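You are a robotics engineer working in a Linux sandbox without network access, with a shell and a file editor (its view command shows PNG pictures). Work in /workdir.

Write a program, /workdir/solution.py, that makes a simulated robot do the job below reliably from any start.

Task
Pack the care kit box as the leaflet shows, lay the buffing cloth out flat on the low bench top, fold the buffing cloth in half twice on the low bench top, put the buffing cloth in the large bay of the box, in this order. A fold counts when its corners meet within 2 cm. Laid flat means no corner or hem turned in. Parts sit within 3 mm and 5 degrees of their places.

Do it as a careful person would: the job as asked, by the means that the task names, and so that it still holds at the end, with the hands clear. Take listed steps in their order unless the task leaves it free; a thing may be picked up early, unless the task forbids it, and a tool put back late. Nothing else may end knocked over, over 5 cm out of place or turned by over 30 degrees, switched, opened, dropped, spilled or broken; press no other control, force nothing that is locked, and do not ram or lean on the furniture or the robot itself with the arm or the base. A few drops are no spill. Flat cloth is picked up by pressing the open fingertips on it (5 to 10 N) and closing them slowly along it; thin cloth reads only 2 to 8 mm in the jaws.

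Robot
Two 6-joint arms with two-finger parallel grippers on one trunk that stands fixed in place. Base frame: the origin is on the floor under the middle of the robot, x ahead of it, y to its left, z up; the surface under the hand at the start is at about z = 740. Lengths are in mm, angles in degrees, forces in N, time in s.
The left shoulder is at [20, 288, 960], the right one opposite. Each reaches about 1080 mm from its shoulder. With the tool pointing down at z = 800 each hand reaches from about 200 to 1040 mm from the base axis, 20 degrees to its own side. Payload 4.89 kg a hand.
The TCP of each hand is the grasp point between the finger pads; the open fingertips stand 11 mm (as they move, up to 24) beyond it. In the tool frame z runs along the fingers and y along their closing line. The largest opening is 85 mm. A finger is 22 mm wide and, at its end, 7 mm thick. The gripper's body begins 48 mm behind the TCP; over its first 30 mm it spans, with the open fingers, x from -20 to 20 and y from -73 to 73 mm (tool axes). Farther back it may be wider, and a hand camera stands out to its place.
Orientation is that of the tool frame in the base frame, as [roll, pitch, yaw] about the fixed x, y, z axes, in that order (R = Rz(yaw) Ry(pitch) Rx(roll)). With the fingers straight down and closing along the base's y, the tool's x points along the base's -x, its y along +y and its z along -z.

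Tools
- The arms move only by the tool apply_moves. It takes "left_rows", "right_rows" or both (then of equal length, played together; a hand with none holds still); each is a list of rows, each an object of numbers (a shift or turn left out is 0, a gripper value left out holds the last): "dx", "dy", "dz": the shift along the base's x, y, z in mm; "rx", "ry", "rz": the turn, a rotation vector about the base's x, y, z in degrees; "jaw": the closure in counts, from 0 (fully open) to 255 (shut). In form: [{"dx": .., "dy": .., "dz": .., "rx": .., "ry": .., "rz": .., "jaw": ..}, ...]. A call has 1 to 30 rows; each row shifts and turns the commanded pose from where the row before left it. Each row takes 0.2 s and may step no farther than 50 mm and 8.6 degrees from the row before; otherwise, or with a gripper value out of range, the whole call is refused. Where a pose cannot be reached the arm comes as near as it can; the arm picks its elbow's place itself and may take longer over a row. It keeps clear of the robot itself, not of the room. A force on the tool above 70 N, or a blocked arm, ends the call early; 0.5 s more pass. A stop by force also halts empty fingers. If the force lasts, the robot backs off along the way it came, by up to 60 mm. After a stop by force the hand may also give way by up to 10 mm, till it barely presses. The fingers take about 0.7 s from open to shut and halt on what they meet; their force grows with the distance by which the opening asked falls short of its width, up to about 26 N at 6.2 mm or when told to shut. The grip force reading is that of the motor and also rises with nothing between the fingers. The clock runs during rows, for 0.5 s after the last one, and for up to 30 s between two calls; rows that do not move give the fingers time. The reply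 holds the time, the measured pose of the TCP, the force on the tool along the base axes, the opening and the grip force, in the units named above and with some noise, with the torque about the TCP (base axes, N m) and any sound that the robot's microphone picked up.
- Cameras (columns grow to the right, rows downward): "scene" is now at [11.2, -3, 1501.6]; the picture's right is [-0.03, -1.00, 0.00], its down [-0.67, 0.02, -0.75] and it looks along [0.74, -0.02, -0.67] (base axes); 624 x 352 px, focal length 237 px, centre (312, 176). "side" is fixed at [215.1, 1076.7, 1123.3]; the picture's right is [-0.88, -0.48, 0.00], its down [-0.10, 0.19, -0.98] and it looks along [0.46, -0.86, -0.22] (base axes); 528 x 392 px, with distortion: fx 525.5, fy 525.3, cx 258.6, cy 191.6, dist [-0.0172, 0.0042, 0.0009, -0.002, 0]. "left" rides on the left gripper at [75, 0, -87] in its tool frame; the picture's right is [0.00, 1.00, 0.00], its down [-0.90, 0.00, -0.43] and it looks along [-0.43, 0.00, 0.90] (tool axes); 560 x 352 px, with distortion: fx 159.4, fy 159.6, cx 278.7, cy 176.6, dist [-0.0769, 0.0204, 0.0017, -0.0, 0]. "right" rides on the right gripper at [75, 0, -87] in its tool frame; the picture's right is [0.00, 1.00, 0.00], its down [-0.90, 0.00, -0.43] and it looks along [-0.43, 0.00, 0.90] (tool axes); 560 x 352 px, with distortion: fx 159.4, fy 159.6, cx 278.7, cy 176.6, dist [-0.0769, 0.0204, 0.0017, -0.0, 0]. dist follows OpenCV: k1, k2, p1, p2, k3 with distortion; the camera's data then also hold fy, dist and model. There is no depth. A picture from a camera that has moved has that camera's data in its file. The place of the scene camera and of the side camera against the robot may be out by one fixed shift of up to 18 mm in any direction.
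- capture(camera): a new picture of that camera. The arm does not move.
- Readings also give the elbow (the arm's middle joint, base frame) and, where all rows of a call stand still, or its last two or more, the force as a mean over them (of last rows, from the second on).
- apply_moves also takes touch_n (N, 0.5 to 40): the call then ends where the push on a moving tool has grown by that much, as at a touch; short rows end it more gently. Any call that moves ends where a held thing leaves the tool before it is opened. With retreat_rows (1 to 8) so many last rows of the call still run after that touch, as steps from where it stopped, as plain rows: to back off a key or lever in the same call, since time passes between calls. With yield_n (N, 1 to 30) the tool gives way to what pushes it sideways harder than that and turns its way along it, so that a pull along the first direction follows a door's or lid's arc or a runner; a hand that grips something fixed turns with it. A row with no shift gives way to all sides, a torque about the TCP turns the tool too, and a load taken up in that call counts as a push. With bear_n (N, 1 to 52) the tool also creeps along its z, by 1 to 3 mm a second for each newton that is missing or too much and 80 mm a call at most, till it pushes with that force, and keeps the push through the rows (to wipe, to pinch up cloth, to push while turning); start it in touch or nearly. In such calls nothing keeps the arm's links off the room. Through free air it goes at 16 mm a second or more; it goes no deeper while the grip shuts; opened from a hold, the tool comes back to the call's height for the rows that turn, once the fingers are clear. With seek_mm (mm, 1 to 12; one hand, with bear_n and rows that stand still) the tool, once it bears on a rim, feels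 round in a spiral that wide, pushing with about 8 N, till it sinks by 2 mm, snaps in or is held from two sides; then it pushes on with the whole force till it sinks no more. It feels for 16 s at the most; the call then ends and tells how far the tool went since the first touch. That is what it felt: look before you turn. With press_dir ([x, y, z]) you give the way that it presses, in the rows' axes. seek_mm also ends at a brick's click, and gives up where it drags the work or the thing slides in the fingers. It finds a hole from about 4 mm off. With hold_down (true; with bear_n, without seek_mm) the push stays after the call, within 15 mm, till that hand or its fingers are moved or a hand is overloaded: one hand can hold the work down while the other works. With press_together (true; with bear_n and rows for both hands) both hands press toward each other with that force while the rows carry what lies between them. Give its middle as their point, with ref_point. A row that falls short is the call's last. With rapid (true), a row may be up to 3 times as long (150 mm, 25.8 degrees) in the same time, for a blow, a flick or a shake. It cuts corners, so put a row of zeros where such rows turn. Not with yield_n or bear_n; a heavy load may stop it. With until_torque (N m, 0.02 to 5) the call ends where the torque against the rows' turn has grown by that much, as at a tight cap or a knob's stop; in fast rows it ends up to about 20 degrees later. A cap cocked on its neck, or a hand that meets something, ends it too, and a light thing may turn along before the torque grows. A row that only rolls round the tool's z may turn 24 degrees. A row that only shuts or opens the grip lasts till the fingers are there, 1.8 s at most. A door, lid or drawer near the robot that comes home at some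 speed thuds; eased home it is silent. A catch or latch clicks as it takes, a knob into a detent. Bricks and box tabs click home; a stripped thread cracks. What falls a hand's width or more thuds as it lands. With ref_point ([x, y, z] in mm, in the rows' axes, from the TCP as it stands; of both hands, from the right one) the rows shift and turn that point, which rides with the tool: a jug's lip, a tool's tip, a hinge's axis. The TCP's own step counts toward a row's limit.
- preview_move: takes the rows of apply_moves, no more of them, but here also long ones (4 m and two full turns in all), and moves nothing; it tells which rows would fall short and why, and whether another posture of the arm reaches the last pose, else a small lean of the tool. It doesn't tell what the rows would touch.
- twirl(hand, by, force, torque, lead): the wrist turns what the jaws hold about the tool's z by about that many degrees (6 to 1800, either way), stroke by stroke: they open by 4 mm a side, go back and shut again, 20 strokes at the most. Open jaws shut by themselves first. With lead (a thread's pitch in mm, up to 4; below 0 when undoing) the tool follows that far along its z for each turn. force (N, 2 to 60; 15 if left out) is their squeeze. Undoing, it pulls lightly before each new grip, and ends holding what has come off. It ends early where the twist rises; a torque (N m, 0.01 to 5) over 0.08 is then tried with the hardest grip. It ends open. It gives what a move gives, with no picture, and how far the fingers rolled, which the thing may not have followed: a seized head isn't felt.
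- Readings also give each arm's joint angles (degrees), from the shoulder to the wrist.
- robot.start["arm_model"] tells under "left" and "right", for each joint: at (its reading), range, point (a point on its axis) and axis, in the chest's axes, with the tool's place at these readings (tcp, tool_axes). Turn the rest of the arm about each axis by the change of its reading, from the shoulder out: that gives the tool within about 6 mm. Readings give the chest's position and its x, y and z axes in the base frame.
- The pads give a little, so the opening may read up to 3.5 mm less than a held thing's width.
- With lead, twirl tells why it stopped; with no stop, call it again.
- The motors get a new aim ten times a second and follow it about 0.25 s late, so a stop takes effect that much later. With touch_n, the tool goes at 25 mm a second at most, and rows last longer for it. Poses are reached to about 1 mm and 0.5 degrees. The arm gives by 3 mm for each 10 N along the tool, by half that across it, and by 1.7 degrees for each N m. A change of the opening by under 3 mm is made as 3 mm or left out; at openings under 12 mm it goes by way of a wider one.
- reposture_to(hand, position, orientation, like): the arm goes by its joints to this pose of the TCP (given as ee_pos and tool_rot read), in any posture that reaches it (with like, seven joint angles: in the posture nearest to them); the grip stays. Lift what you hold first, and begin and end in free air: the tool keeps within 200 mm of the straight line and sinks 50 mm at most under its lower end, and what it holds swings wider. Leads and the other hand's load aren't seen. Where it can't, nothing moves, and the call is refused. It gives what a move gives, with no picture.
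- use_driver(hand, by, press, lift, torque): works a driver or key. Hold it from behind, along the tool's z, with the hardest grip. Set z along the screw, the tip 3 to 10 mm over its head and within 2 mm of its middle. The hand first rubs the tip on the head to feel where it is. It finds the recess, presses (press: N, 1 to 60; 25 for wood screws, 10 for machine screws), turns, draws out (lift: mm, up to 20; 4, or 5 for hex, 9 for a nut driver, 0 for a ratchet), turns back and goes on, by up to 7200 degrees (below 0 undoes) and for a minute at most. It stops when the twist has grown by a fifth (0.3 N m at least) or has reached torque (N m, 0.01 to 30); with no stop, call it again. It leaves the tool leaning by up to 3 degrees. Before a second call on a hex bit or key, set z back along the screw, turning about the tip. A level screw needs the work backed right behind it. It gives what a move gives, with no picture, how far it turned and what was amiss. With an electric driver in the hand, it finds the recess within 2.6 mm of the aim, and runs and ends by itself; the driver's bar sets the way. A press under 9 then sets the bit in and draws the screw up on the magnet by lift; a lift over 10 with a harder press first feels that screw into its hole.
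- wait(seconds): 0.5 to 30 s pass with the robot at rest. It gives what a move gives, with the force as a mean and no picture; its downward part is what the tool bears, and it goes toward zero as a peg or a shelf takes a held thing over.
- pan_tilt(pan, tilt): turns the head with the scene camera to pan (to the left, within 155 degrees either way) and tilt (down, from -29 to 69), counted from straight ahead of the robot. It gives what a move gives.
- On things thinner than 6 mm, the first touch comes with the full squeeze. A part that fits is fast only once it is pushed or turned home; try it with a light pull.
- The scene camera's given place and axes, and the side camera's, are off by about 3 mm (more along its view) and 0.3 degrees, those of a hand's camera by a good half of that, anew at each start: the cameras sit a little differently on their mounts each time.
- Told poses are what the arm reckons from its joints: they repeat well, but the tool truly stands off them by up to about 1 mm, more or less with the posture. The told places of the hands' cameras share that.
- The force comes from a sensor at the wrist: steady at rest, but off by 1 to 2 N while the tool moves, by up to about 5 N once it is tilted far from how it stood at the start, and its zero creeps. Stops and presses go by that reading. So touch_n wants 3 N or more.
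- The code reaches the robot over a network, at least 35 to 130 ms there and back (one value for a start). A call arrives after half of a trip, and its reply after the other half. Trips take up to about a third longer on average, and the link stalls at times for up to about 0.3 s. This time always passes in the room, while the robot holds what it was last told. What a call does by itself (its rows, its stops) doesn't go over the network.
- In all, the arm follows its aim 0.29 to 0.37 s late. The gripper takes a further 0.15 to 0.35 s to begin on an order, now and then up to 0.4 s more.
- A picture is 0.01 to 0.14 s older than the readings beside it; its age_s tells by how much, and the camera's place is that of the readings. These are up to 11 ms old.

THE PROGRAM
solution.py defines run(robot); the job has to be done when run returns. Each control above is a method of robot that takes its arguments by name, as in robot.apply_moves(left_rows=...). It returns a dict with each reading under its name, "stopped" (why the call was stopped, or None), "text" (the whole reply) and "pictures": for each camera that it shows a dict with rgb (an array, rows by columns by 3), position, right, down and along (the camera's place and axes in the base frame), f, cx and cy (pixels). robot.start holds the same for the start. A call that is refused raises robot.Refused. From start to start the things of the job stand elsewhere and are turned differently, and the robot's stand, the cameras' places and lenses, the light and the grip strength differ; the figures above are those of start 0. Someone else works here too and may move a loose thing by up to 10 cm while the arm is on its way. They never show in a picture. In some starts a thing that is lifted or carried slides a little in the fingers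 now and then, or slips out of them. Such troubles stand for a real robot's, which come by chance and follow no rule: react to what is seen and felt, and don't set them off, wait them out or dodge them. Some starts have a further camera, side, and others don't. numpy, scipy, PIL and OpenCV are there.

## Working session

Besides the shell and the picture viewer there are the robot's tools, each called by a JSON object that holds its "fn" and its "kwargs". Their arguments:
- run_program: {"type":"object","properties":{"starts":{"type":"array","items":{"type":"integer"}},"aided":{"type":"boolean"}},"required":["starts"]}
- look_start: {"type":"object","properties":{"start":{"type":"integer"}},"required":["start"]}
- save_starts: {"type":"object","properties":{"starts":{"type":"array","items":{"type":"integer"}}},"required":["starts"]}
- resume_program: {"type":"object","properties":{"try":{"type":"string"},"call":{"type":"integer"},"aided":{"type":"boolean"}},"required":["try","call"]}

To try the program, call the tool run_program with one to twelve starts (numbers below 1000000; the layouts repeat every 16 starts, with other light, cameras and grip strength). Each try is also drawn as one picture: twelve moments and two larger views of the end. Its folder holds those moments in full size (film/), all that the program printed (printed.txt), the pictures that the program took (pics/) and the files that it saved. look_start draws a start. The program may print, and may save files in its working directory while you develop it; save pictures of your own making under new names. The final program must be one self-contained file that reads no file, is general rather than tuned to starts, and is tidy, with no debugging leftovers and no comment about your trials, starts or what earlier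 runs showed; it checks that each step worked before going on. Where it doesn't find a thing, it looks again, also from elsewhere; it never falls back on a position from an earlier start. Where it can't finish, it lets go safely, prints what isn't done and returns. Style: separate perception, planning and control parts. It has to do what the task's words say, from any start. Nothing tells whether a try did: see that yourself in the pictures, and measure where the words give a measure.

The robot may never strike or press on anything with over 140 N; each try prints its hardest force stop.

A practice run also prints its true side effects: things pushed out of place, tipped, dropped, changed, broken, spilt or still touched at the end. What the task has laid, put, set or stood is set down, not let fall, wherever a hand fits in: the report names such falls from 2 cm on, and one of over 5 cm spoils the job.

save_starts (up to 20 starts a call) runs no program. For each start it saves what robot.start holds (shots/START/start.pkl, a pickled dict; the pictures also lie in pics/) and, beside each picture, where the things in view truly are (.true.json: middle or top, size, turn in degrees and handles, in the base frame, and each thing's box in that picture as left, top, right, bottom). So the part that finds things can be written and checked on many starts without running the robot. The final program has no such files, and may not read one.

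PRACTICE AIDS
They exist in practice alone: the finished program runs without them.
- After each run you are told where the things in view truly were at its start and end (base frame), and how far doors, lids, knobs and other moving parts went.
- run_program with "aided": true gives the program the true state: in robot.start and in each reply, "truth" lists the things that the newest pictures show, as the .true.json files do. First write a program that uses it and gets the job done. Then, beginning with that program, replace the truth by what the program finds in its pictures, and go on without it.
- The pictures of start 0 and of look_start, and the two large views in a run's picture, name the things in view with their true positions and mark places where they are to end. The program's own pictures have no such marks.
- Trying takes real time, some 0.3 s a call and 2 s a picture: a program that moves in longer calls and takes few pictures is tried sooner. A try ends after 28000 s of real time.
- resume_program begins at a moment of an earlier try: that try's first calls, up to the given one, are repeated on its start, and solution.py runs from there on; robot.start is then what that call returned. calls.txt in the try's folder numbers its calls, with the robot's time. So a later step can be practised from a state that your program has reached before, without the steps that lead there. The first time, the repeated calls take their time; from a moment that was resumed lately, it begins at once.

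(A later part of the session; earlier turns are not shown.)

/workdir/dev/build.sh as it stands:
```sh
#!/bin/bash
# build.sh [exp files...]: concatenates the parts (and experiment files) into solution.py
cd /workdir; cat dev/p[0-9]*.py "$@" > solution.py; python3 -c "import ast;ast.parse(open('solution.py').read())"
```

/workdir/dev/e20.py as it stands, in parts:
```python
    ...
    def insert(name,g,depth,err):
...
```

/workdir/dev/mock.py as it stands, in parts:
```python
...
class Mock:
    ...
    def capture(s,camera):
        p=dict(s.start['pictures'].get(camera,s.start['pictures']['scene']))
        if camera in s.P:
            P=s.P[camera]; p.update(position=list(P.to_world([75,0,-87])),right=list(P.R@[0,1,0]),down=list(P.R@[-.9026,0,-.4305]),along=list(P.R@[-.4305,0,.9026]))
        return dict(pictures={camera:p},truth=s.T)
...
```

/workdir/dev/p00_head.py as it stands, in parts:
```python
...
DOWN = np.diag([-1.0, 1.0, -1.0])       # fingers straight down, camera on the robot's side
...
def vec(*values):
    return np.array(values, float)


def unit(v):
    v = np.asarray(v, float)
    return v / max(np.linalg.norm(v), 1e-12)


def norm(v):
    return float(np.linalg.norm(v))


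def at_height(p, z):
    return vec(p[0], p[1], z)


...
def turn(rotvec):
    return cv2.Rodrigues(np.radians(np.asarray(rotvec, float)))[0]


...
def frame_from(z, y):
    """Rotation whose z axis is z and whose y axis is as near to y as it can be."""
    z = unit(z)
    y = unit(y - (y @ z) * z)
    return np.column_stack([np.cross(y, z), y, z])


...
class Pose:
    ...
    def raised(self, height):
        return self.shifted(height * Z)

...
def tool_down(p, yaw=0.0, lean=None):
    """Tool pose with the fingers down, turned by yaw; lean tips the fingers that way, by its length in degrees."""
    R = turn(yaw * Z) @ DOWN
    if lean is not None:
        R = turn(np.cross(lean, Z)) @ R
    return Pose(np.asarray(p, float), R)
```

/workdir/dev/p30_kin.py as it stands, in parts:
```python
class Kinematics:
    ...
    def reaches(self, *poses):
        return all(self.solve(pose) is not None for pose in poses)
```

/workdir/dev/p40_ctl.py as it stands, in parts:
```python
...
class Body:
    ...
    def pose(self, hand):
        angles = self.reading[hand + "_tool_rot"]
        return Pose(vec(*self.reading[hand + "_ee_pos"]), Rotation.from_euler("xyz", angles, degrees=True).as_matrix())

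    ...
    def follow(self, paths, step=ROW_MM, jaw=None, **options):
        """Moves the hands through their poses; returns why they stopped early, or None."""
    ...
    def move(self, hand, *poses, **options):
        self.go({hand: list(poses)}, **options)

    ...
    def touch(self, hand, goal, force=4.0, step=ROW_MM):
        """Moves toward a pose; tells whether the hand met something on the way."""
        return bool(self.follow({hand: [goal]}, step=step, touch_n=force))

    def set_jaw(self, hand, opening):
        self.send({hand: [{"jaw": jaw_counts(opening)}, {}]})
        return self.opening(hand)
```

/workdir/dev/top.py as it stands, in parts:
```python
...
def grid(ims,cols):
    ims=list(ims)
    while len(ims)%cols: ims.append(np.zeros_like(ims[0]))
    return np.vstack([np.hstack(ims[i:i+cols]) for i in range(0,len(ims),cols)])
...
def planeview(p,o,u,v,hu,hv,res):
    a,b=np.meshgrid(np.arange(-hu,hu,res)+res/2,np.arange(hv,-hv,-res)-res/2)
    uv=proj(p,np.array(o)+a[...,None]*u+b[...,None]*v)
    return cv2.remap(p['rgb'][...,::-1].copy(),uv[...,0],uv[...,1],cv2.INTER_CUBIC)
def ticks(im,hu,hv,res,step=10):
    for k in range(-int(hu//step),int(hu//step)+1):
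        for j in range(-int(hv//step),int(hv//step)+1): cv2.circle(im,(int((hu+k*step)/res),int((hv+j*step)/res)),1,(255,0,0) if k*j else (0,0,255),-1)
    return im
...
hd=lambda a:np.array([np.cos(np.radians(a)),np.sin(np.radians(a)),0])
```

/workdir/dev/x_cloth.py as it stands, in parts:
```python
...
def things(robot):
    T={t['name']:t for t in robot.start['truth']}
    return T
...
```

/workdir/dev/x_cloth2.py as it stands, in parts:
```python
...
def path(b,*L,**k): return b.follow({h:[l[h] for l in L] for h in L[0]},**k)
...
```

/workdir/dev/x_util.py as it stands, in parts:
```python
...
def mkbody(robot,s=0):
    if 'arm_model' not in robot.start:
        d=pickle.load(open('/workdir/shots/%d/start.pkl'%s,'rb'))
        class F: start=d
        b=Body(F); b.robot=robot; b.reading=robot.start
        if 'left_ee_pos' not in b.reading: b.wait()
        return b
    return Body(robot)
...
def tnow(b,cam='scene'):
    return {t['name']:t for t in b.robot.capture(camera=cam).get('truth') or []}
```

View /workdir/pics/b.png

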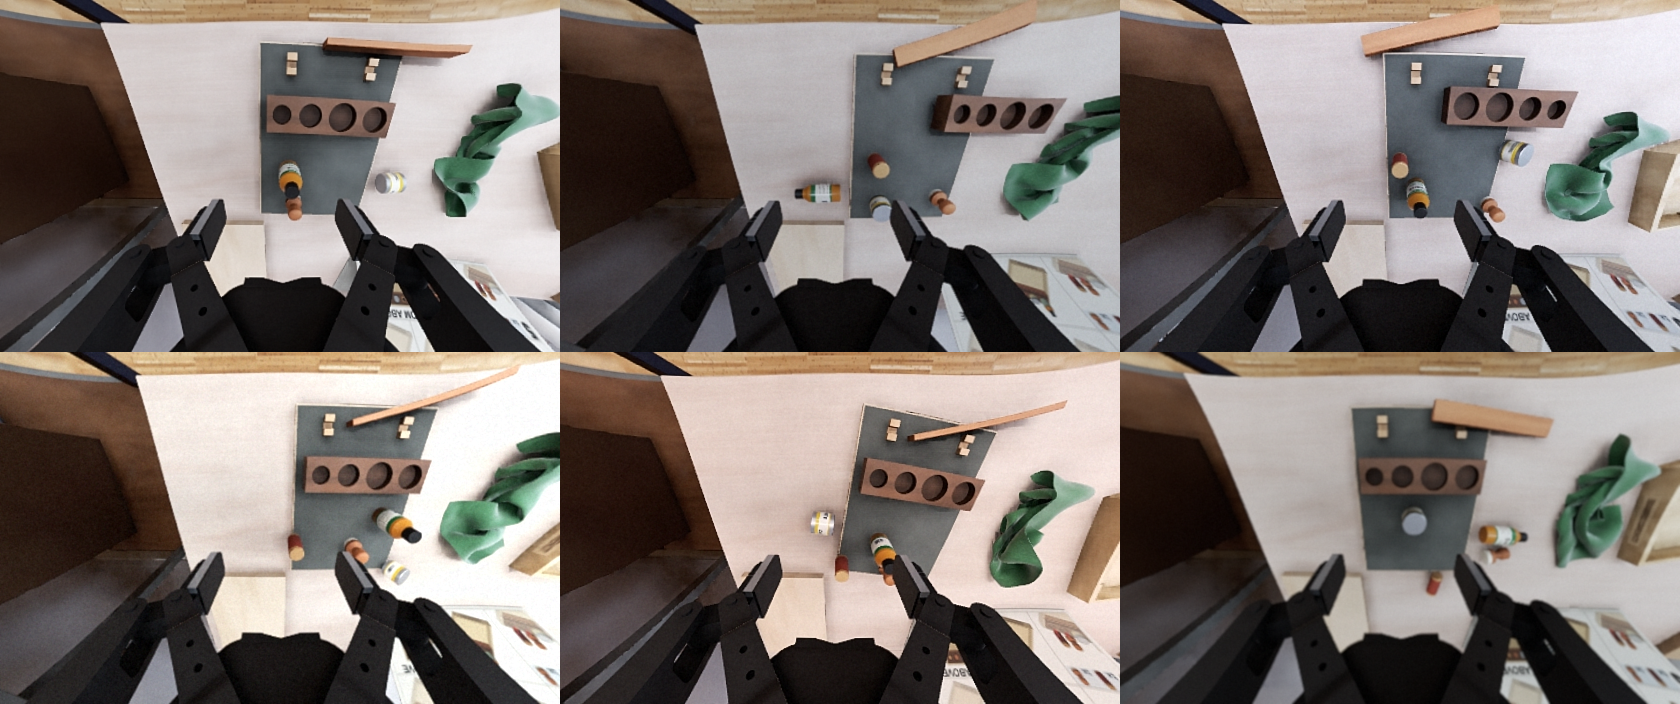

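```bash
cd /workdir; cat > dev/e19.py <<'E'
def run(robot):
    b=mkbody(robot); T=things(robot); h='right'; D=[]
    def snap(tag,cam=h):
        r=robot.capture(camera=cam); D.append(dict(tag=tag,pic=r['pictures'][cam],truth=r.get('truth'),reading=b.reading)); pickle.dump(D,open('close.pkl','wb'))
    b.move(h,tool_down([750,-500,1000])); T.update(tnow(b,h)); T.update(tnow(b))
    for name in ('board oil bottle','beeswax tin','wax applicator','sanding cork','well rack'):
        t=T[name]; c=vec(*t['centre'])
        if t['tilt']<80 and name!='well rack': continue
        for yaw in (180,150,210,120,240,90,270,0):
            R=turn(yaw*Z)@DOWN; g=Pose(at_height(c,c[2]+(125 if name!='well rack' else 150))-R@vec(75,0,-87),R)
            clear=all(norm((vec(*T[n]['centre'])-g.p)[:2])>75 or T[n]['foot_top_z'][1]<g.p[2]-26 for n in T if n in('board oil bottle','wax applicator','sanding cork','beeswax tin'))
            if clear and b.arms[h].reaches(g,g.raised(80)): break
        else: print('no view',name); continue
        try:
            b.move(h,Pose(at_height(b.pose(h).p,890),b.pose(h).R),Pose(at_height(g.p,890),g.R),jaw=0); b.touch(h,g,5); snap(name)
        except Failed as e: print(name,e)
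    b.move(h,b.pose(h).raised(100))
    # gripper outline
    b.move(h,tool_down([700,-130,900],90),jaw=85)
    zl=unit(vec(0,-1,-.35)); R=frame_from(zl,X)
    if R[2,0]<0: R=frame_from(zl,-X)
    b.follow({'left':[Pose(vec(700,250,950),R),Pose(vec(700,40,850),R)]},jaw=0)
    for o in (85,60,40,20,0):
        b.set_jaw(h,o); snap('face%d'%o,'left'); snap('own%d'%o)
    b.follow({h:[tool_down([700,-130,900],0)]},jaw=40); snap('side','left')
    b.follow({h:[tool_down([700,-130,900],-90)]}); snap('back','left')
E
dev/build.sh dev/x_util.py dev/x_cloth.py dev/x_cloth2.py dev/e19.py; python3 dev/mock.py 1; python3 dev/mock.py 11
```

```text
mock ok: calls 19 time 49
no view wax applicator
mock ok: calls 19 time 50
```

{"fn": "run_program", "kwargs": {"starts": [1,11,7], "aided": true}}

```text
start 1: the program ran to its end; ended at 62 s after 36 calls; force stops 0; side effects: none; picture: runs/027_start1/film.png
truly, at the start (base frame, mm): care kit box middle [834.0, 56.0, 756.0], turned 132.0 degrees; box divider middle [647.0, -458.0, 762.0], turned -92.0 degrees; well rack middle [740.0, -544.0, 767.0], turned -92.0 degrees; board oil bottle middle [837.0, -602.0, 794.0], turned -126.0 degrees; beeswax tin middle [863.0, -399.0, 759.0], turned 3.0 degrees; wax applicator middle [909.0, -591.0, 776.0], turned -44.0 degrees; sanding cork middle [990.0, -432.0, 753.0], turned 94.0 degrees; buffing cloth middle [812.0, -236.0, 757.0], its own corners [[689.0, -256.0, 741.0], [796.0, -256.0, 741.0], [923.0, -152.0, 741.0], [819.0, -302.0, 741.0]], 22% lying open; low bench top top [1010.0, -200.0, 740.0], turned -90.0 degrees; large bay of the box top [857.0, 77.0, 746.0], turned 132.0 degrees; care kit job board middle [795.0, -546.0, 750.0], turned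 -92.0 degrees
truly, at the end (base frame, mm): care kit box middle [834.0, 56.0, 756.0], turned 132.0 degrees; box divider middle [647.0, -458.0, 762.0], turned -92.0 degrees; well rack middle [740.0, -544.0, 767.0], turned -92.0 degrees; board oil bottle middle [837.0, -602.0, 794.0], turned -126.0 degrees; beeswax tin middle [863.0, -399.0, 759.0], turned 3.0 degrees; wax applicator middle [909.0, -591.0, 776.0], turned -44.0 degrees; sanding cork middle [990.0, -432.0, 753.0], turned 94.0 degrees; buffing cloth middle [812.0, -236.0, 757.0], its own corners [[689.0, -256.0, 741.0], [796.0, -256.0, 741.0], [923.0, -152.0, 741.0], [819.0, -302.0, 741.0]], 22% lying open; low bench top top [1010.0, -200.0, 740.0], turned -90.0 degrees; large bay of the box top [857.0, 77.0, 746.0], turned 132.0 degrees

start 11: the program ran to its end; ended at 64 s after 36 calls; force stops 0; side effects: none; picture: runs/027_start11/film.png
truly, at the start (base frame, mm): care kit box middle [786.0, -10.0, 756.0], turned 20.0 degrees; box divider middle [668.0, -475.0, 758.0], turned 86.0 degrees; well rack middle [750.0, -585.0, 767.0], turned -90.0 degrees; board oil bottle middle [863.0, -410.0, 758.0], turned -4.0 degrees; beeswax tin middle [826.0, -594.0, 769.0], turned 78.0 degrees; wax applicator middle [911.0, -411.0, 755.0], turned -169.0 degrees; sanding cork middle [993.0, -537.0, 753.0], turned -100.0 degrees; buffing cloth middle [818.0, -245.0, 757.0], its own corners [[681.0, -264.0, 747.0], [806.0, -286.0, 741.0], [906.0, -170.0, 741.0], [812.0, -205.0, 741.0]], 23% lying open; low bench top top [1010.0, -250.0, 740.0], turned -90.0 degrees; large bay of the box top [797.0, -39.0, 746.0], turned 20.0 degrees; care kit job board middle [805.0, -585.0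, 750.0], turned -90.0 degrees
truly, at the end (base frame, mm): care kit box middle [786.0, -10.0, 756.0], turned 20.0 degrees; box divider middle [668.0, -475.0, 758.0], turned 86.0 degrees; well rack middle [750.0, -585.0, 767.0], turned -90.0 degrees; board oil bottle middle [863.0, -410.0, 758.0], turned -4.0 degrees; beeswax tin middle [826.0, -594.0, 769.0], turned 78.0 degrees; wax applicator middle [911.0, -411.0, 755.0], turned -169.0 degrees; sanding cork middle [993.0, -537.0, 753.0], turned -100.0 degrees; buffing cloth middle [818.0, -245.0, 757.0], its own corners [[681.0, -264.0, 747.0], [806.0, -286.0, 741.0], [906.0, -170.0, 741.0], [812.0, -205.0, 741.0]], 23% lying open; low bench top top [1010.0, -250.0, 740.0], turned -90.0 degrees; large bay of the box top [797.0, -39.0, 746.0], turned 20.0 degrees
no view wax applicator

start 7: the program ran to its end; ended at 57 s after 33 calls; force stops 0; side effects: none; picture: runs/027_start7/film.png
truly, at the start (base frame, mm): care kit box middle [771.0, 127.0, 756.0], turned -8.0 degrees; box divider middle [647.0, -459.0, 762.0], turned 79.0 degrees; well rack middle [747.0, -521.0, 767.0], turned -80.0 degrees; board oil bottle middle [833.0, -581.0, 794.0], turned 79.0 degrees; beeswax tin middle [829.0, -450.0, 769.0], turned 158.0 degrees; wax applicator middle [916.0, -381.0, 754.0], turned 3.0 degrees; sanding cork middle [941.0, -538.0, 776.0], turned -114.0 degrees; buffing cloth middle [802.0, -215.0, 757.0], its own corners [[697.0, -238.0, 741.0], [794.0, -238.0, 741.0], [890.0, -140.0, 741.0], [781.0, -205.0, 776.0]], 19% lying open; low bench top top [1010.0, -200.0, 740.0], turned -90.0 degrees; large bay of the box top [767.0, 97.0, 746.0], turned -8.0 degrees
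truly, at the end (base frame, mm): care kit box middle [771.0, 127.0, 756.0], turned -8.0 degrees; box divider middle [647.0, -459.0, 762.0], turned 79.0 degrees; well rack middle [747.0, -521.0, 767.0], turned -80.0 degrees; board oil bottle middle [833.0, -581.0, 794.0], turned 79.0 degrees; beeswax tin middle [829.0, -450.0, 769.0], turned 158.0 degrees; wax applicator middle [916.0, -381.0, 754.0], turned 3.0 degrees; sanding cork middle [941.0, -538.0, 776.0], turned -114.0 degrees; buffing cloth middle [802.0, -215.0, 757.0], its own corners [[697.0, -238.0, 741.0], [794.0, -238.0, 741.0], [890.0, -140.0, 741.0], [781.0, -205.0, 776.0]], 19% lying open; low bench top top [1010.0, -200.0, 740.0], turned -90.0 degrees; large bay of the box top [767.0, 97.0, 746.0], turned -8.0 degrees
```

```bash
cd /workdir; cat > /tmp/v.py <<'E'
import pickle,cv2,numpy as np,sys
sys.path.insert(0,'/workdir/dev')
from top import *
X,Y,Z=np.eye(3)
ims=[]
for s in (1,11,7):
    for e in pickle.load(open(f'/workdir/runs/027_start{s}/close.pkl','rb')):
        T={t['name']:t for t in e['truth']}
        if e['tag'] in T and e['tag']!='well rack':
            t=T[e['tag']]; u=hd(t['yaw']); im=planeview(e['pic'],t['centre'],u,np.cross(Z,u),60,40,.22); ims.append(ticks(im,60,40,.22)); print(s,{k:v for k,v in t.items() if k!='box'},e['pic']['position'])
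cv2.imwrite('/workdir/pics/b.png',grid(ims,3))
E
python3 /tmp/v.py
```

```text
1 {'name': 'beeswax tin', 'centre': [863.0, -399.0, 759.0], 'size': [40.0, 40.0, 40.0], 'yaw': 3.0, 'tilt': 90, 'foot_top_z': [735.0, 784.0]} [ 862.2 -400.2  885.1]
1 {'name': 'sanding cork', 'centre': [990.0, -432.0, 753.0], 'size': [26.0, 26.0, 55.0], 'yaw': 94.0, 'tilt': 90, 'foot_top_z': [736.0, 770.0]} [ 989.6 -431.9  878.3]
11 {'name': 'board oil bottle', 'centre': [863.0, -410.0, 758.0], 'size': [36.0, 36.0, 90.0], 'yaw': -4.0, 'tilt': 90, 'foot_top_z': [733.0, 783.0]} [ 862.5 -409.8  883.4]
11 {'name': 'sanding cork', 'centre': [993.0, -537.0, 753.0], 'size': [26.0, 26.0, 55.0], 'yaw': -100.0, 'tilt': 90, 'foot_top_z': [736.0, 770.0]} [ 993.5 -536.6  878.2]
7 {'name': 'wax applicator', 'centre': [916.0, -381.0, 754.0], 'size': [32.0, 32.0, 54.0], 'yaw': 3.0, 'tilt': 95, 'foot_top_z': [730.0, 779.0]} [ 914.7 -381.3  879.3]
```

View /workdir/pics/b.png

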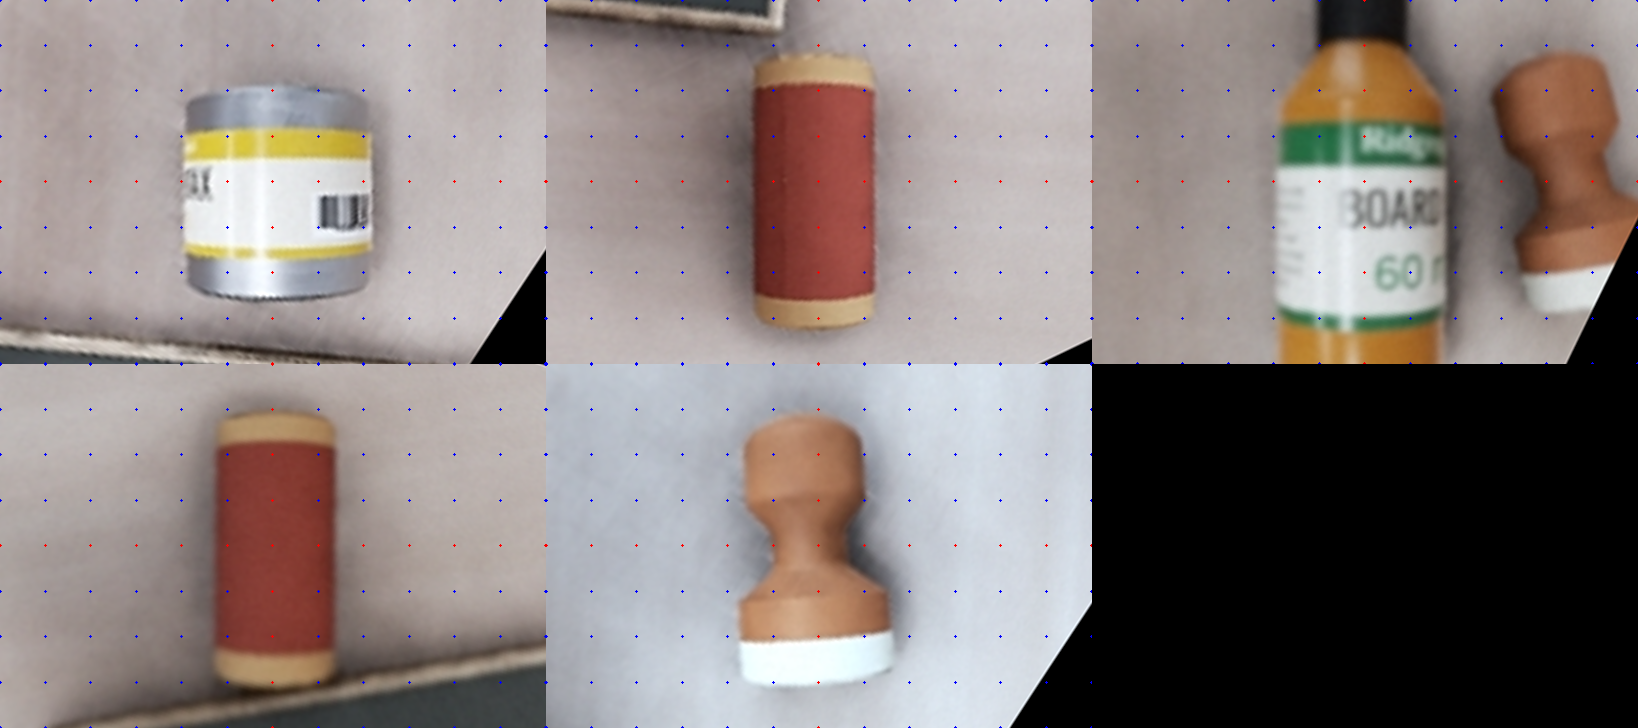

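```bash
cd /workdir; cat > /tmp/v.py <<'E'
import pickle,cv2,numpy as np,sys
sys.path.insert(0,'/workdir/dev')
from top import *
from scipy.spatial.transform import Rotation
X,Y,Z=np.eye(3)
ims=[]
for e in pickle.load(open(f'/workdir/runs/027_start7/close.pkl','rb')):
    if e['tag'][:4] in('face','side'):
        r=e['reading']; R=Rotation.from_euler('xyz',r['right_tool_rot'],degrees=True).as_matrix(); p=np.array(r['right_ee_pos'])
        u=R[:,0] if e['tag']=='side' else R[:,1]
        im=planeview(e['pic'],p-70*R[:,2],u,-R[:,2],110,110,.42); im=(255*(im/255.)**.6).astype('u1'); ims.append(ticks(im,110,110,.42)); print(e['tag'],r['right_opening'],((e['pic']['position']-p)@R).round())
cv2.imwrite('/workdir/pics/b.png',grid(ims,3))
E
python3 /tmp/v.py
```

```text
face85 85.1 [-226.   -1.  -49.]
face60 61.0 [-226.   -1.  -49.]
face40 41.1 [-226.   -1.  -49.]
face20 21.1 [-226.   -1.  -49.]
face0 0.0 [-226.   -1.  -49.]
side 40.3 [  1. 226. -47.]
```

View /workdir/pics/b.png

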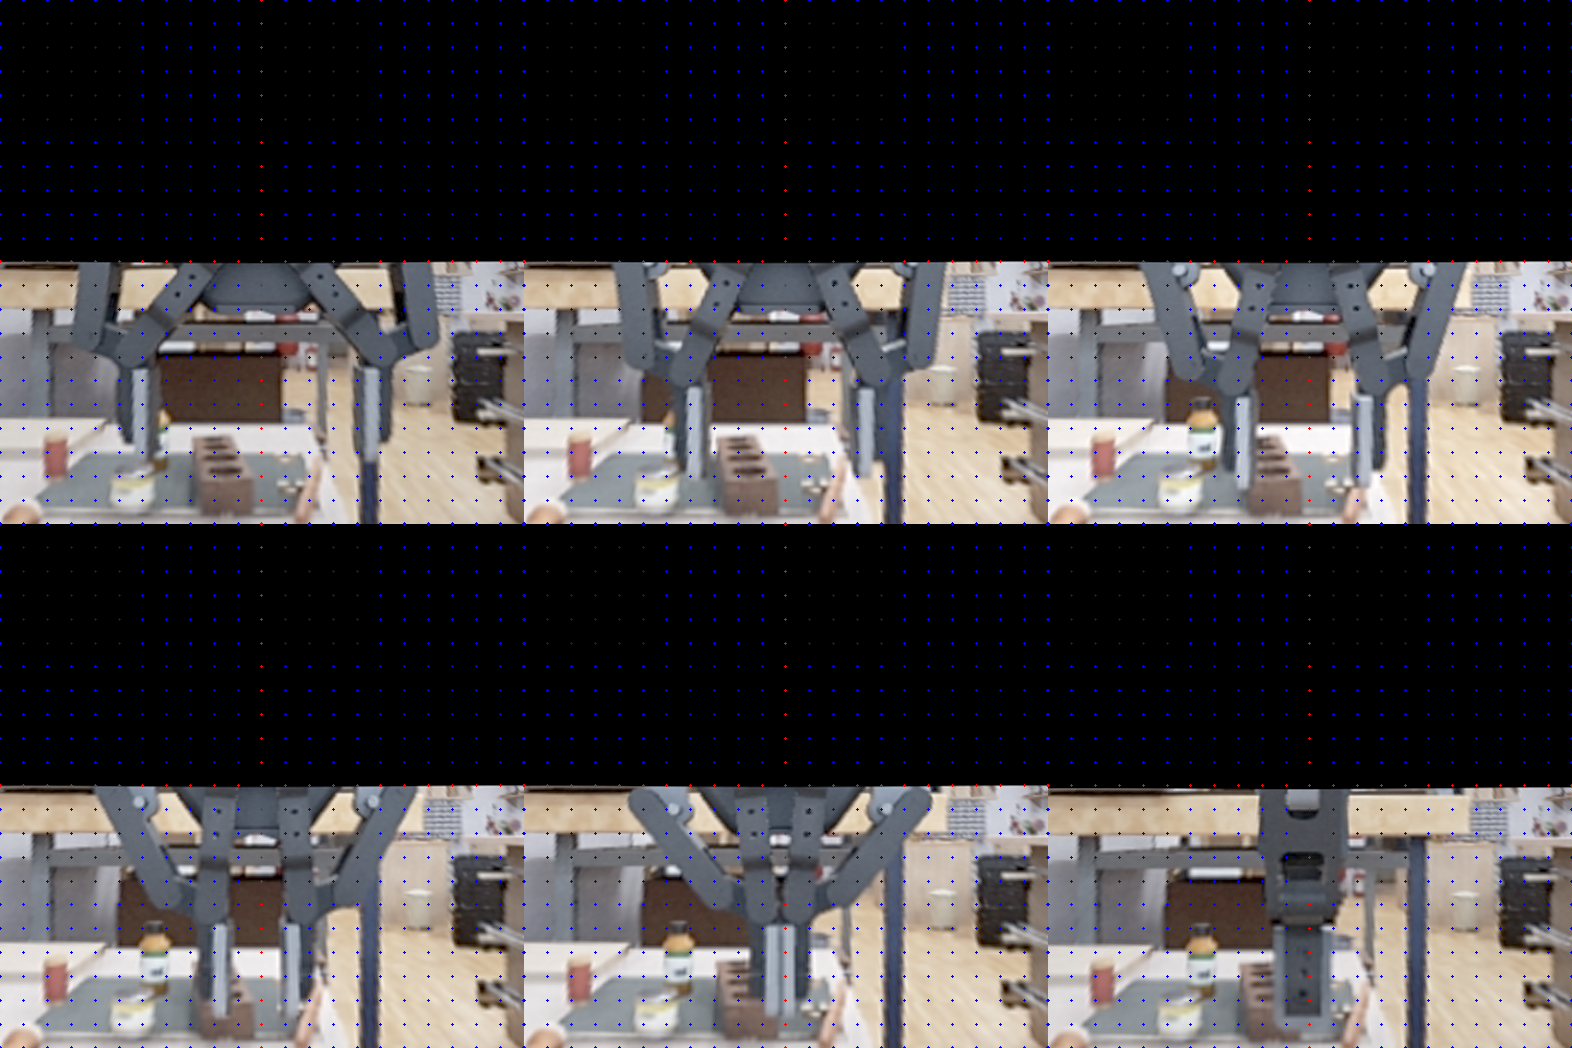

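```bash
cd /workdir
cat > /tmp/v.py <<'E'
import pickle,cv2,numpy as np,sys
sys.path.insert(0,'/workdir/dev')
from top import *
X,Y,Z=np.eye(3)
ims=[]
for s in (1,5,11):
    d=pickle.load(open(f'/workdir/runs/008_start{s}/survey.pkl','rb')); t=d['T']['care kit box']
    for e in d['D']:
        if e['tag']=='box':
            u=hd(t['yaw']); im=planeview(e['pic'],np.array(t['centre'])+16*Z,np.cross(Z,u),-u,150,115,.6); ims.append(im); print(s,e['cam'],e['pic']['position'],t['centre'])
cv2.imwrite('/workdir/pics/b.png',grid(ims,3))
E
python3 /tmp/v.py
```

```text
1 left [808.2  67.7 998.8] [834.0, 56.0, 756.0]
1 left [847.1  83.9 957.9] [834.0, 56.0, 756.0]
1 left [823.2  28.3 958.3] [834.0, 56.0, 756.0]
5 left [843.3  95.8 998.7] [870.0, 84.0, 756.0]
5 left [881.3 112.6 958.1] [870.0, 84.0, 756.0]
5 left [859.3  56.2 958.4] [870.0, 84.0, 756.0]
11 left [759.2   5.3 999.2] [786.0, -10.0, 756.0]
11 left [801.2  17.  959.2] [786.0, -10.0, 756.0]
11 left [769.9 -34.5 959.9] [786.0, -10.0, 756.0]
```

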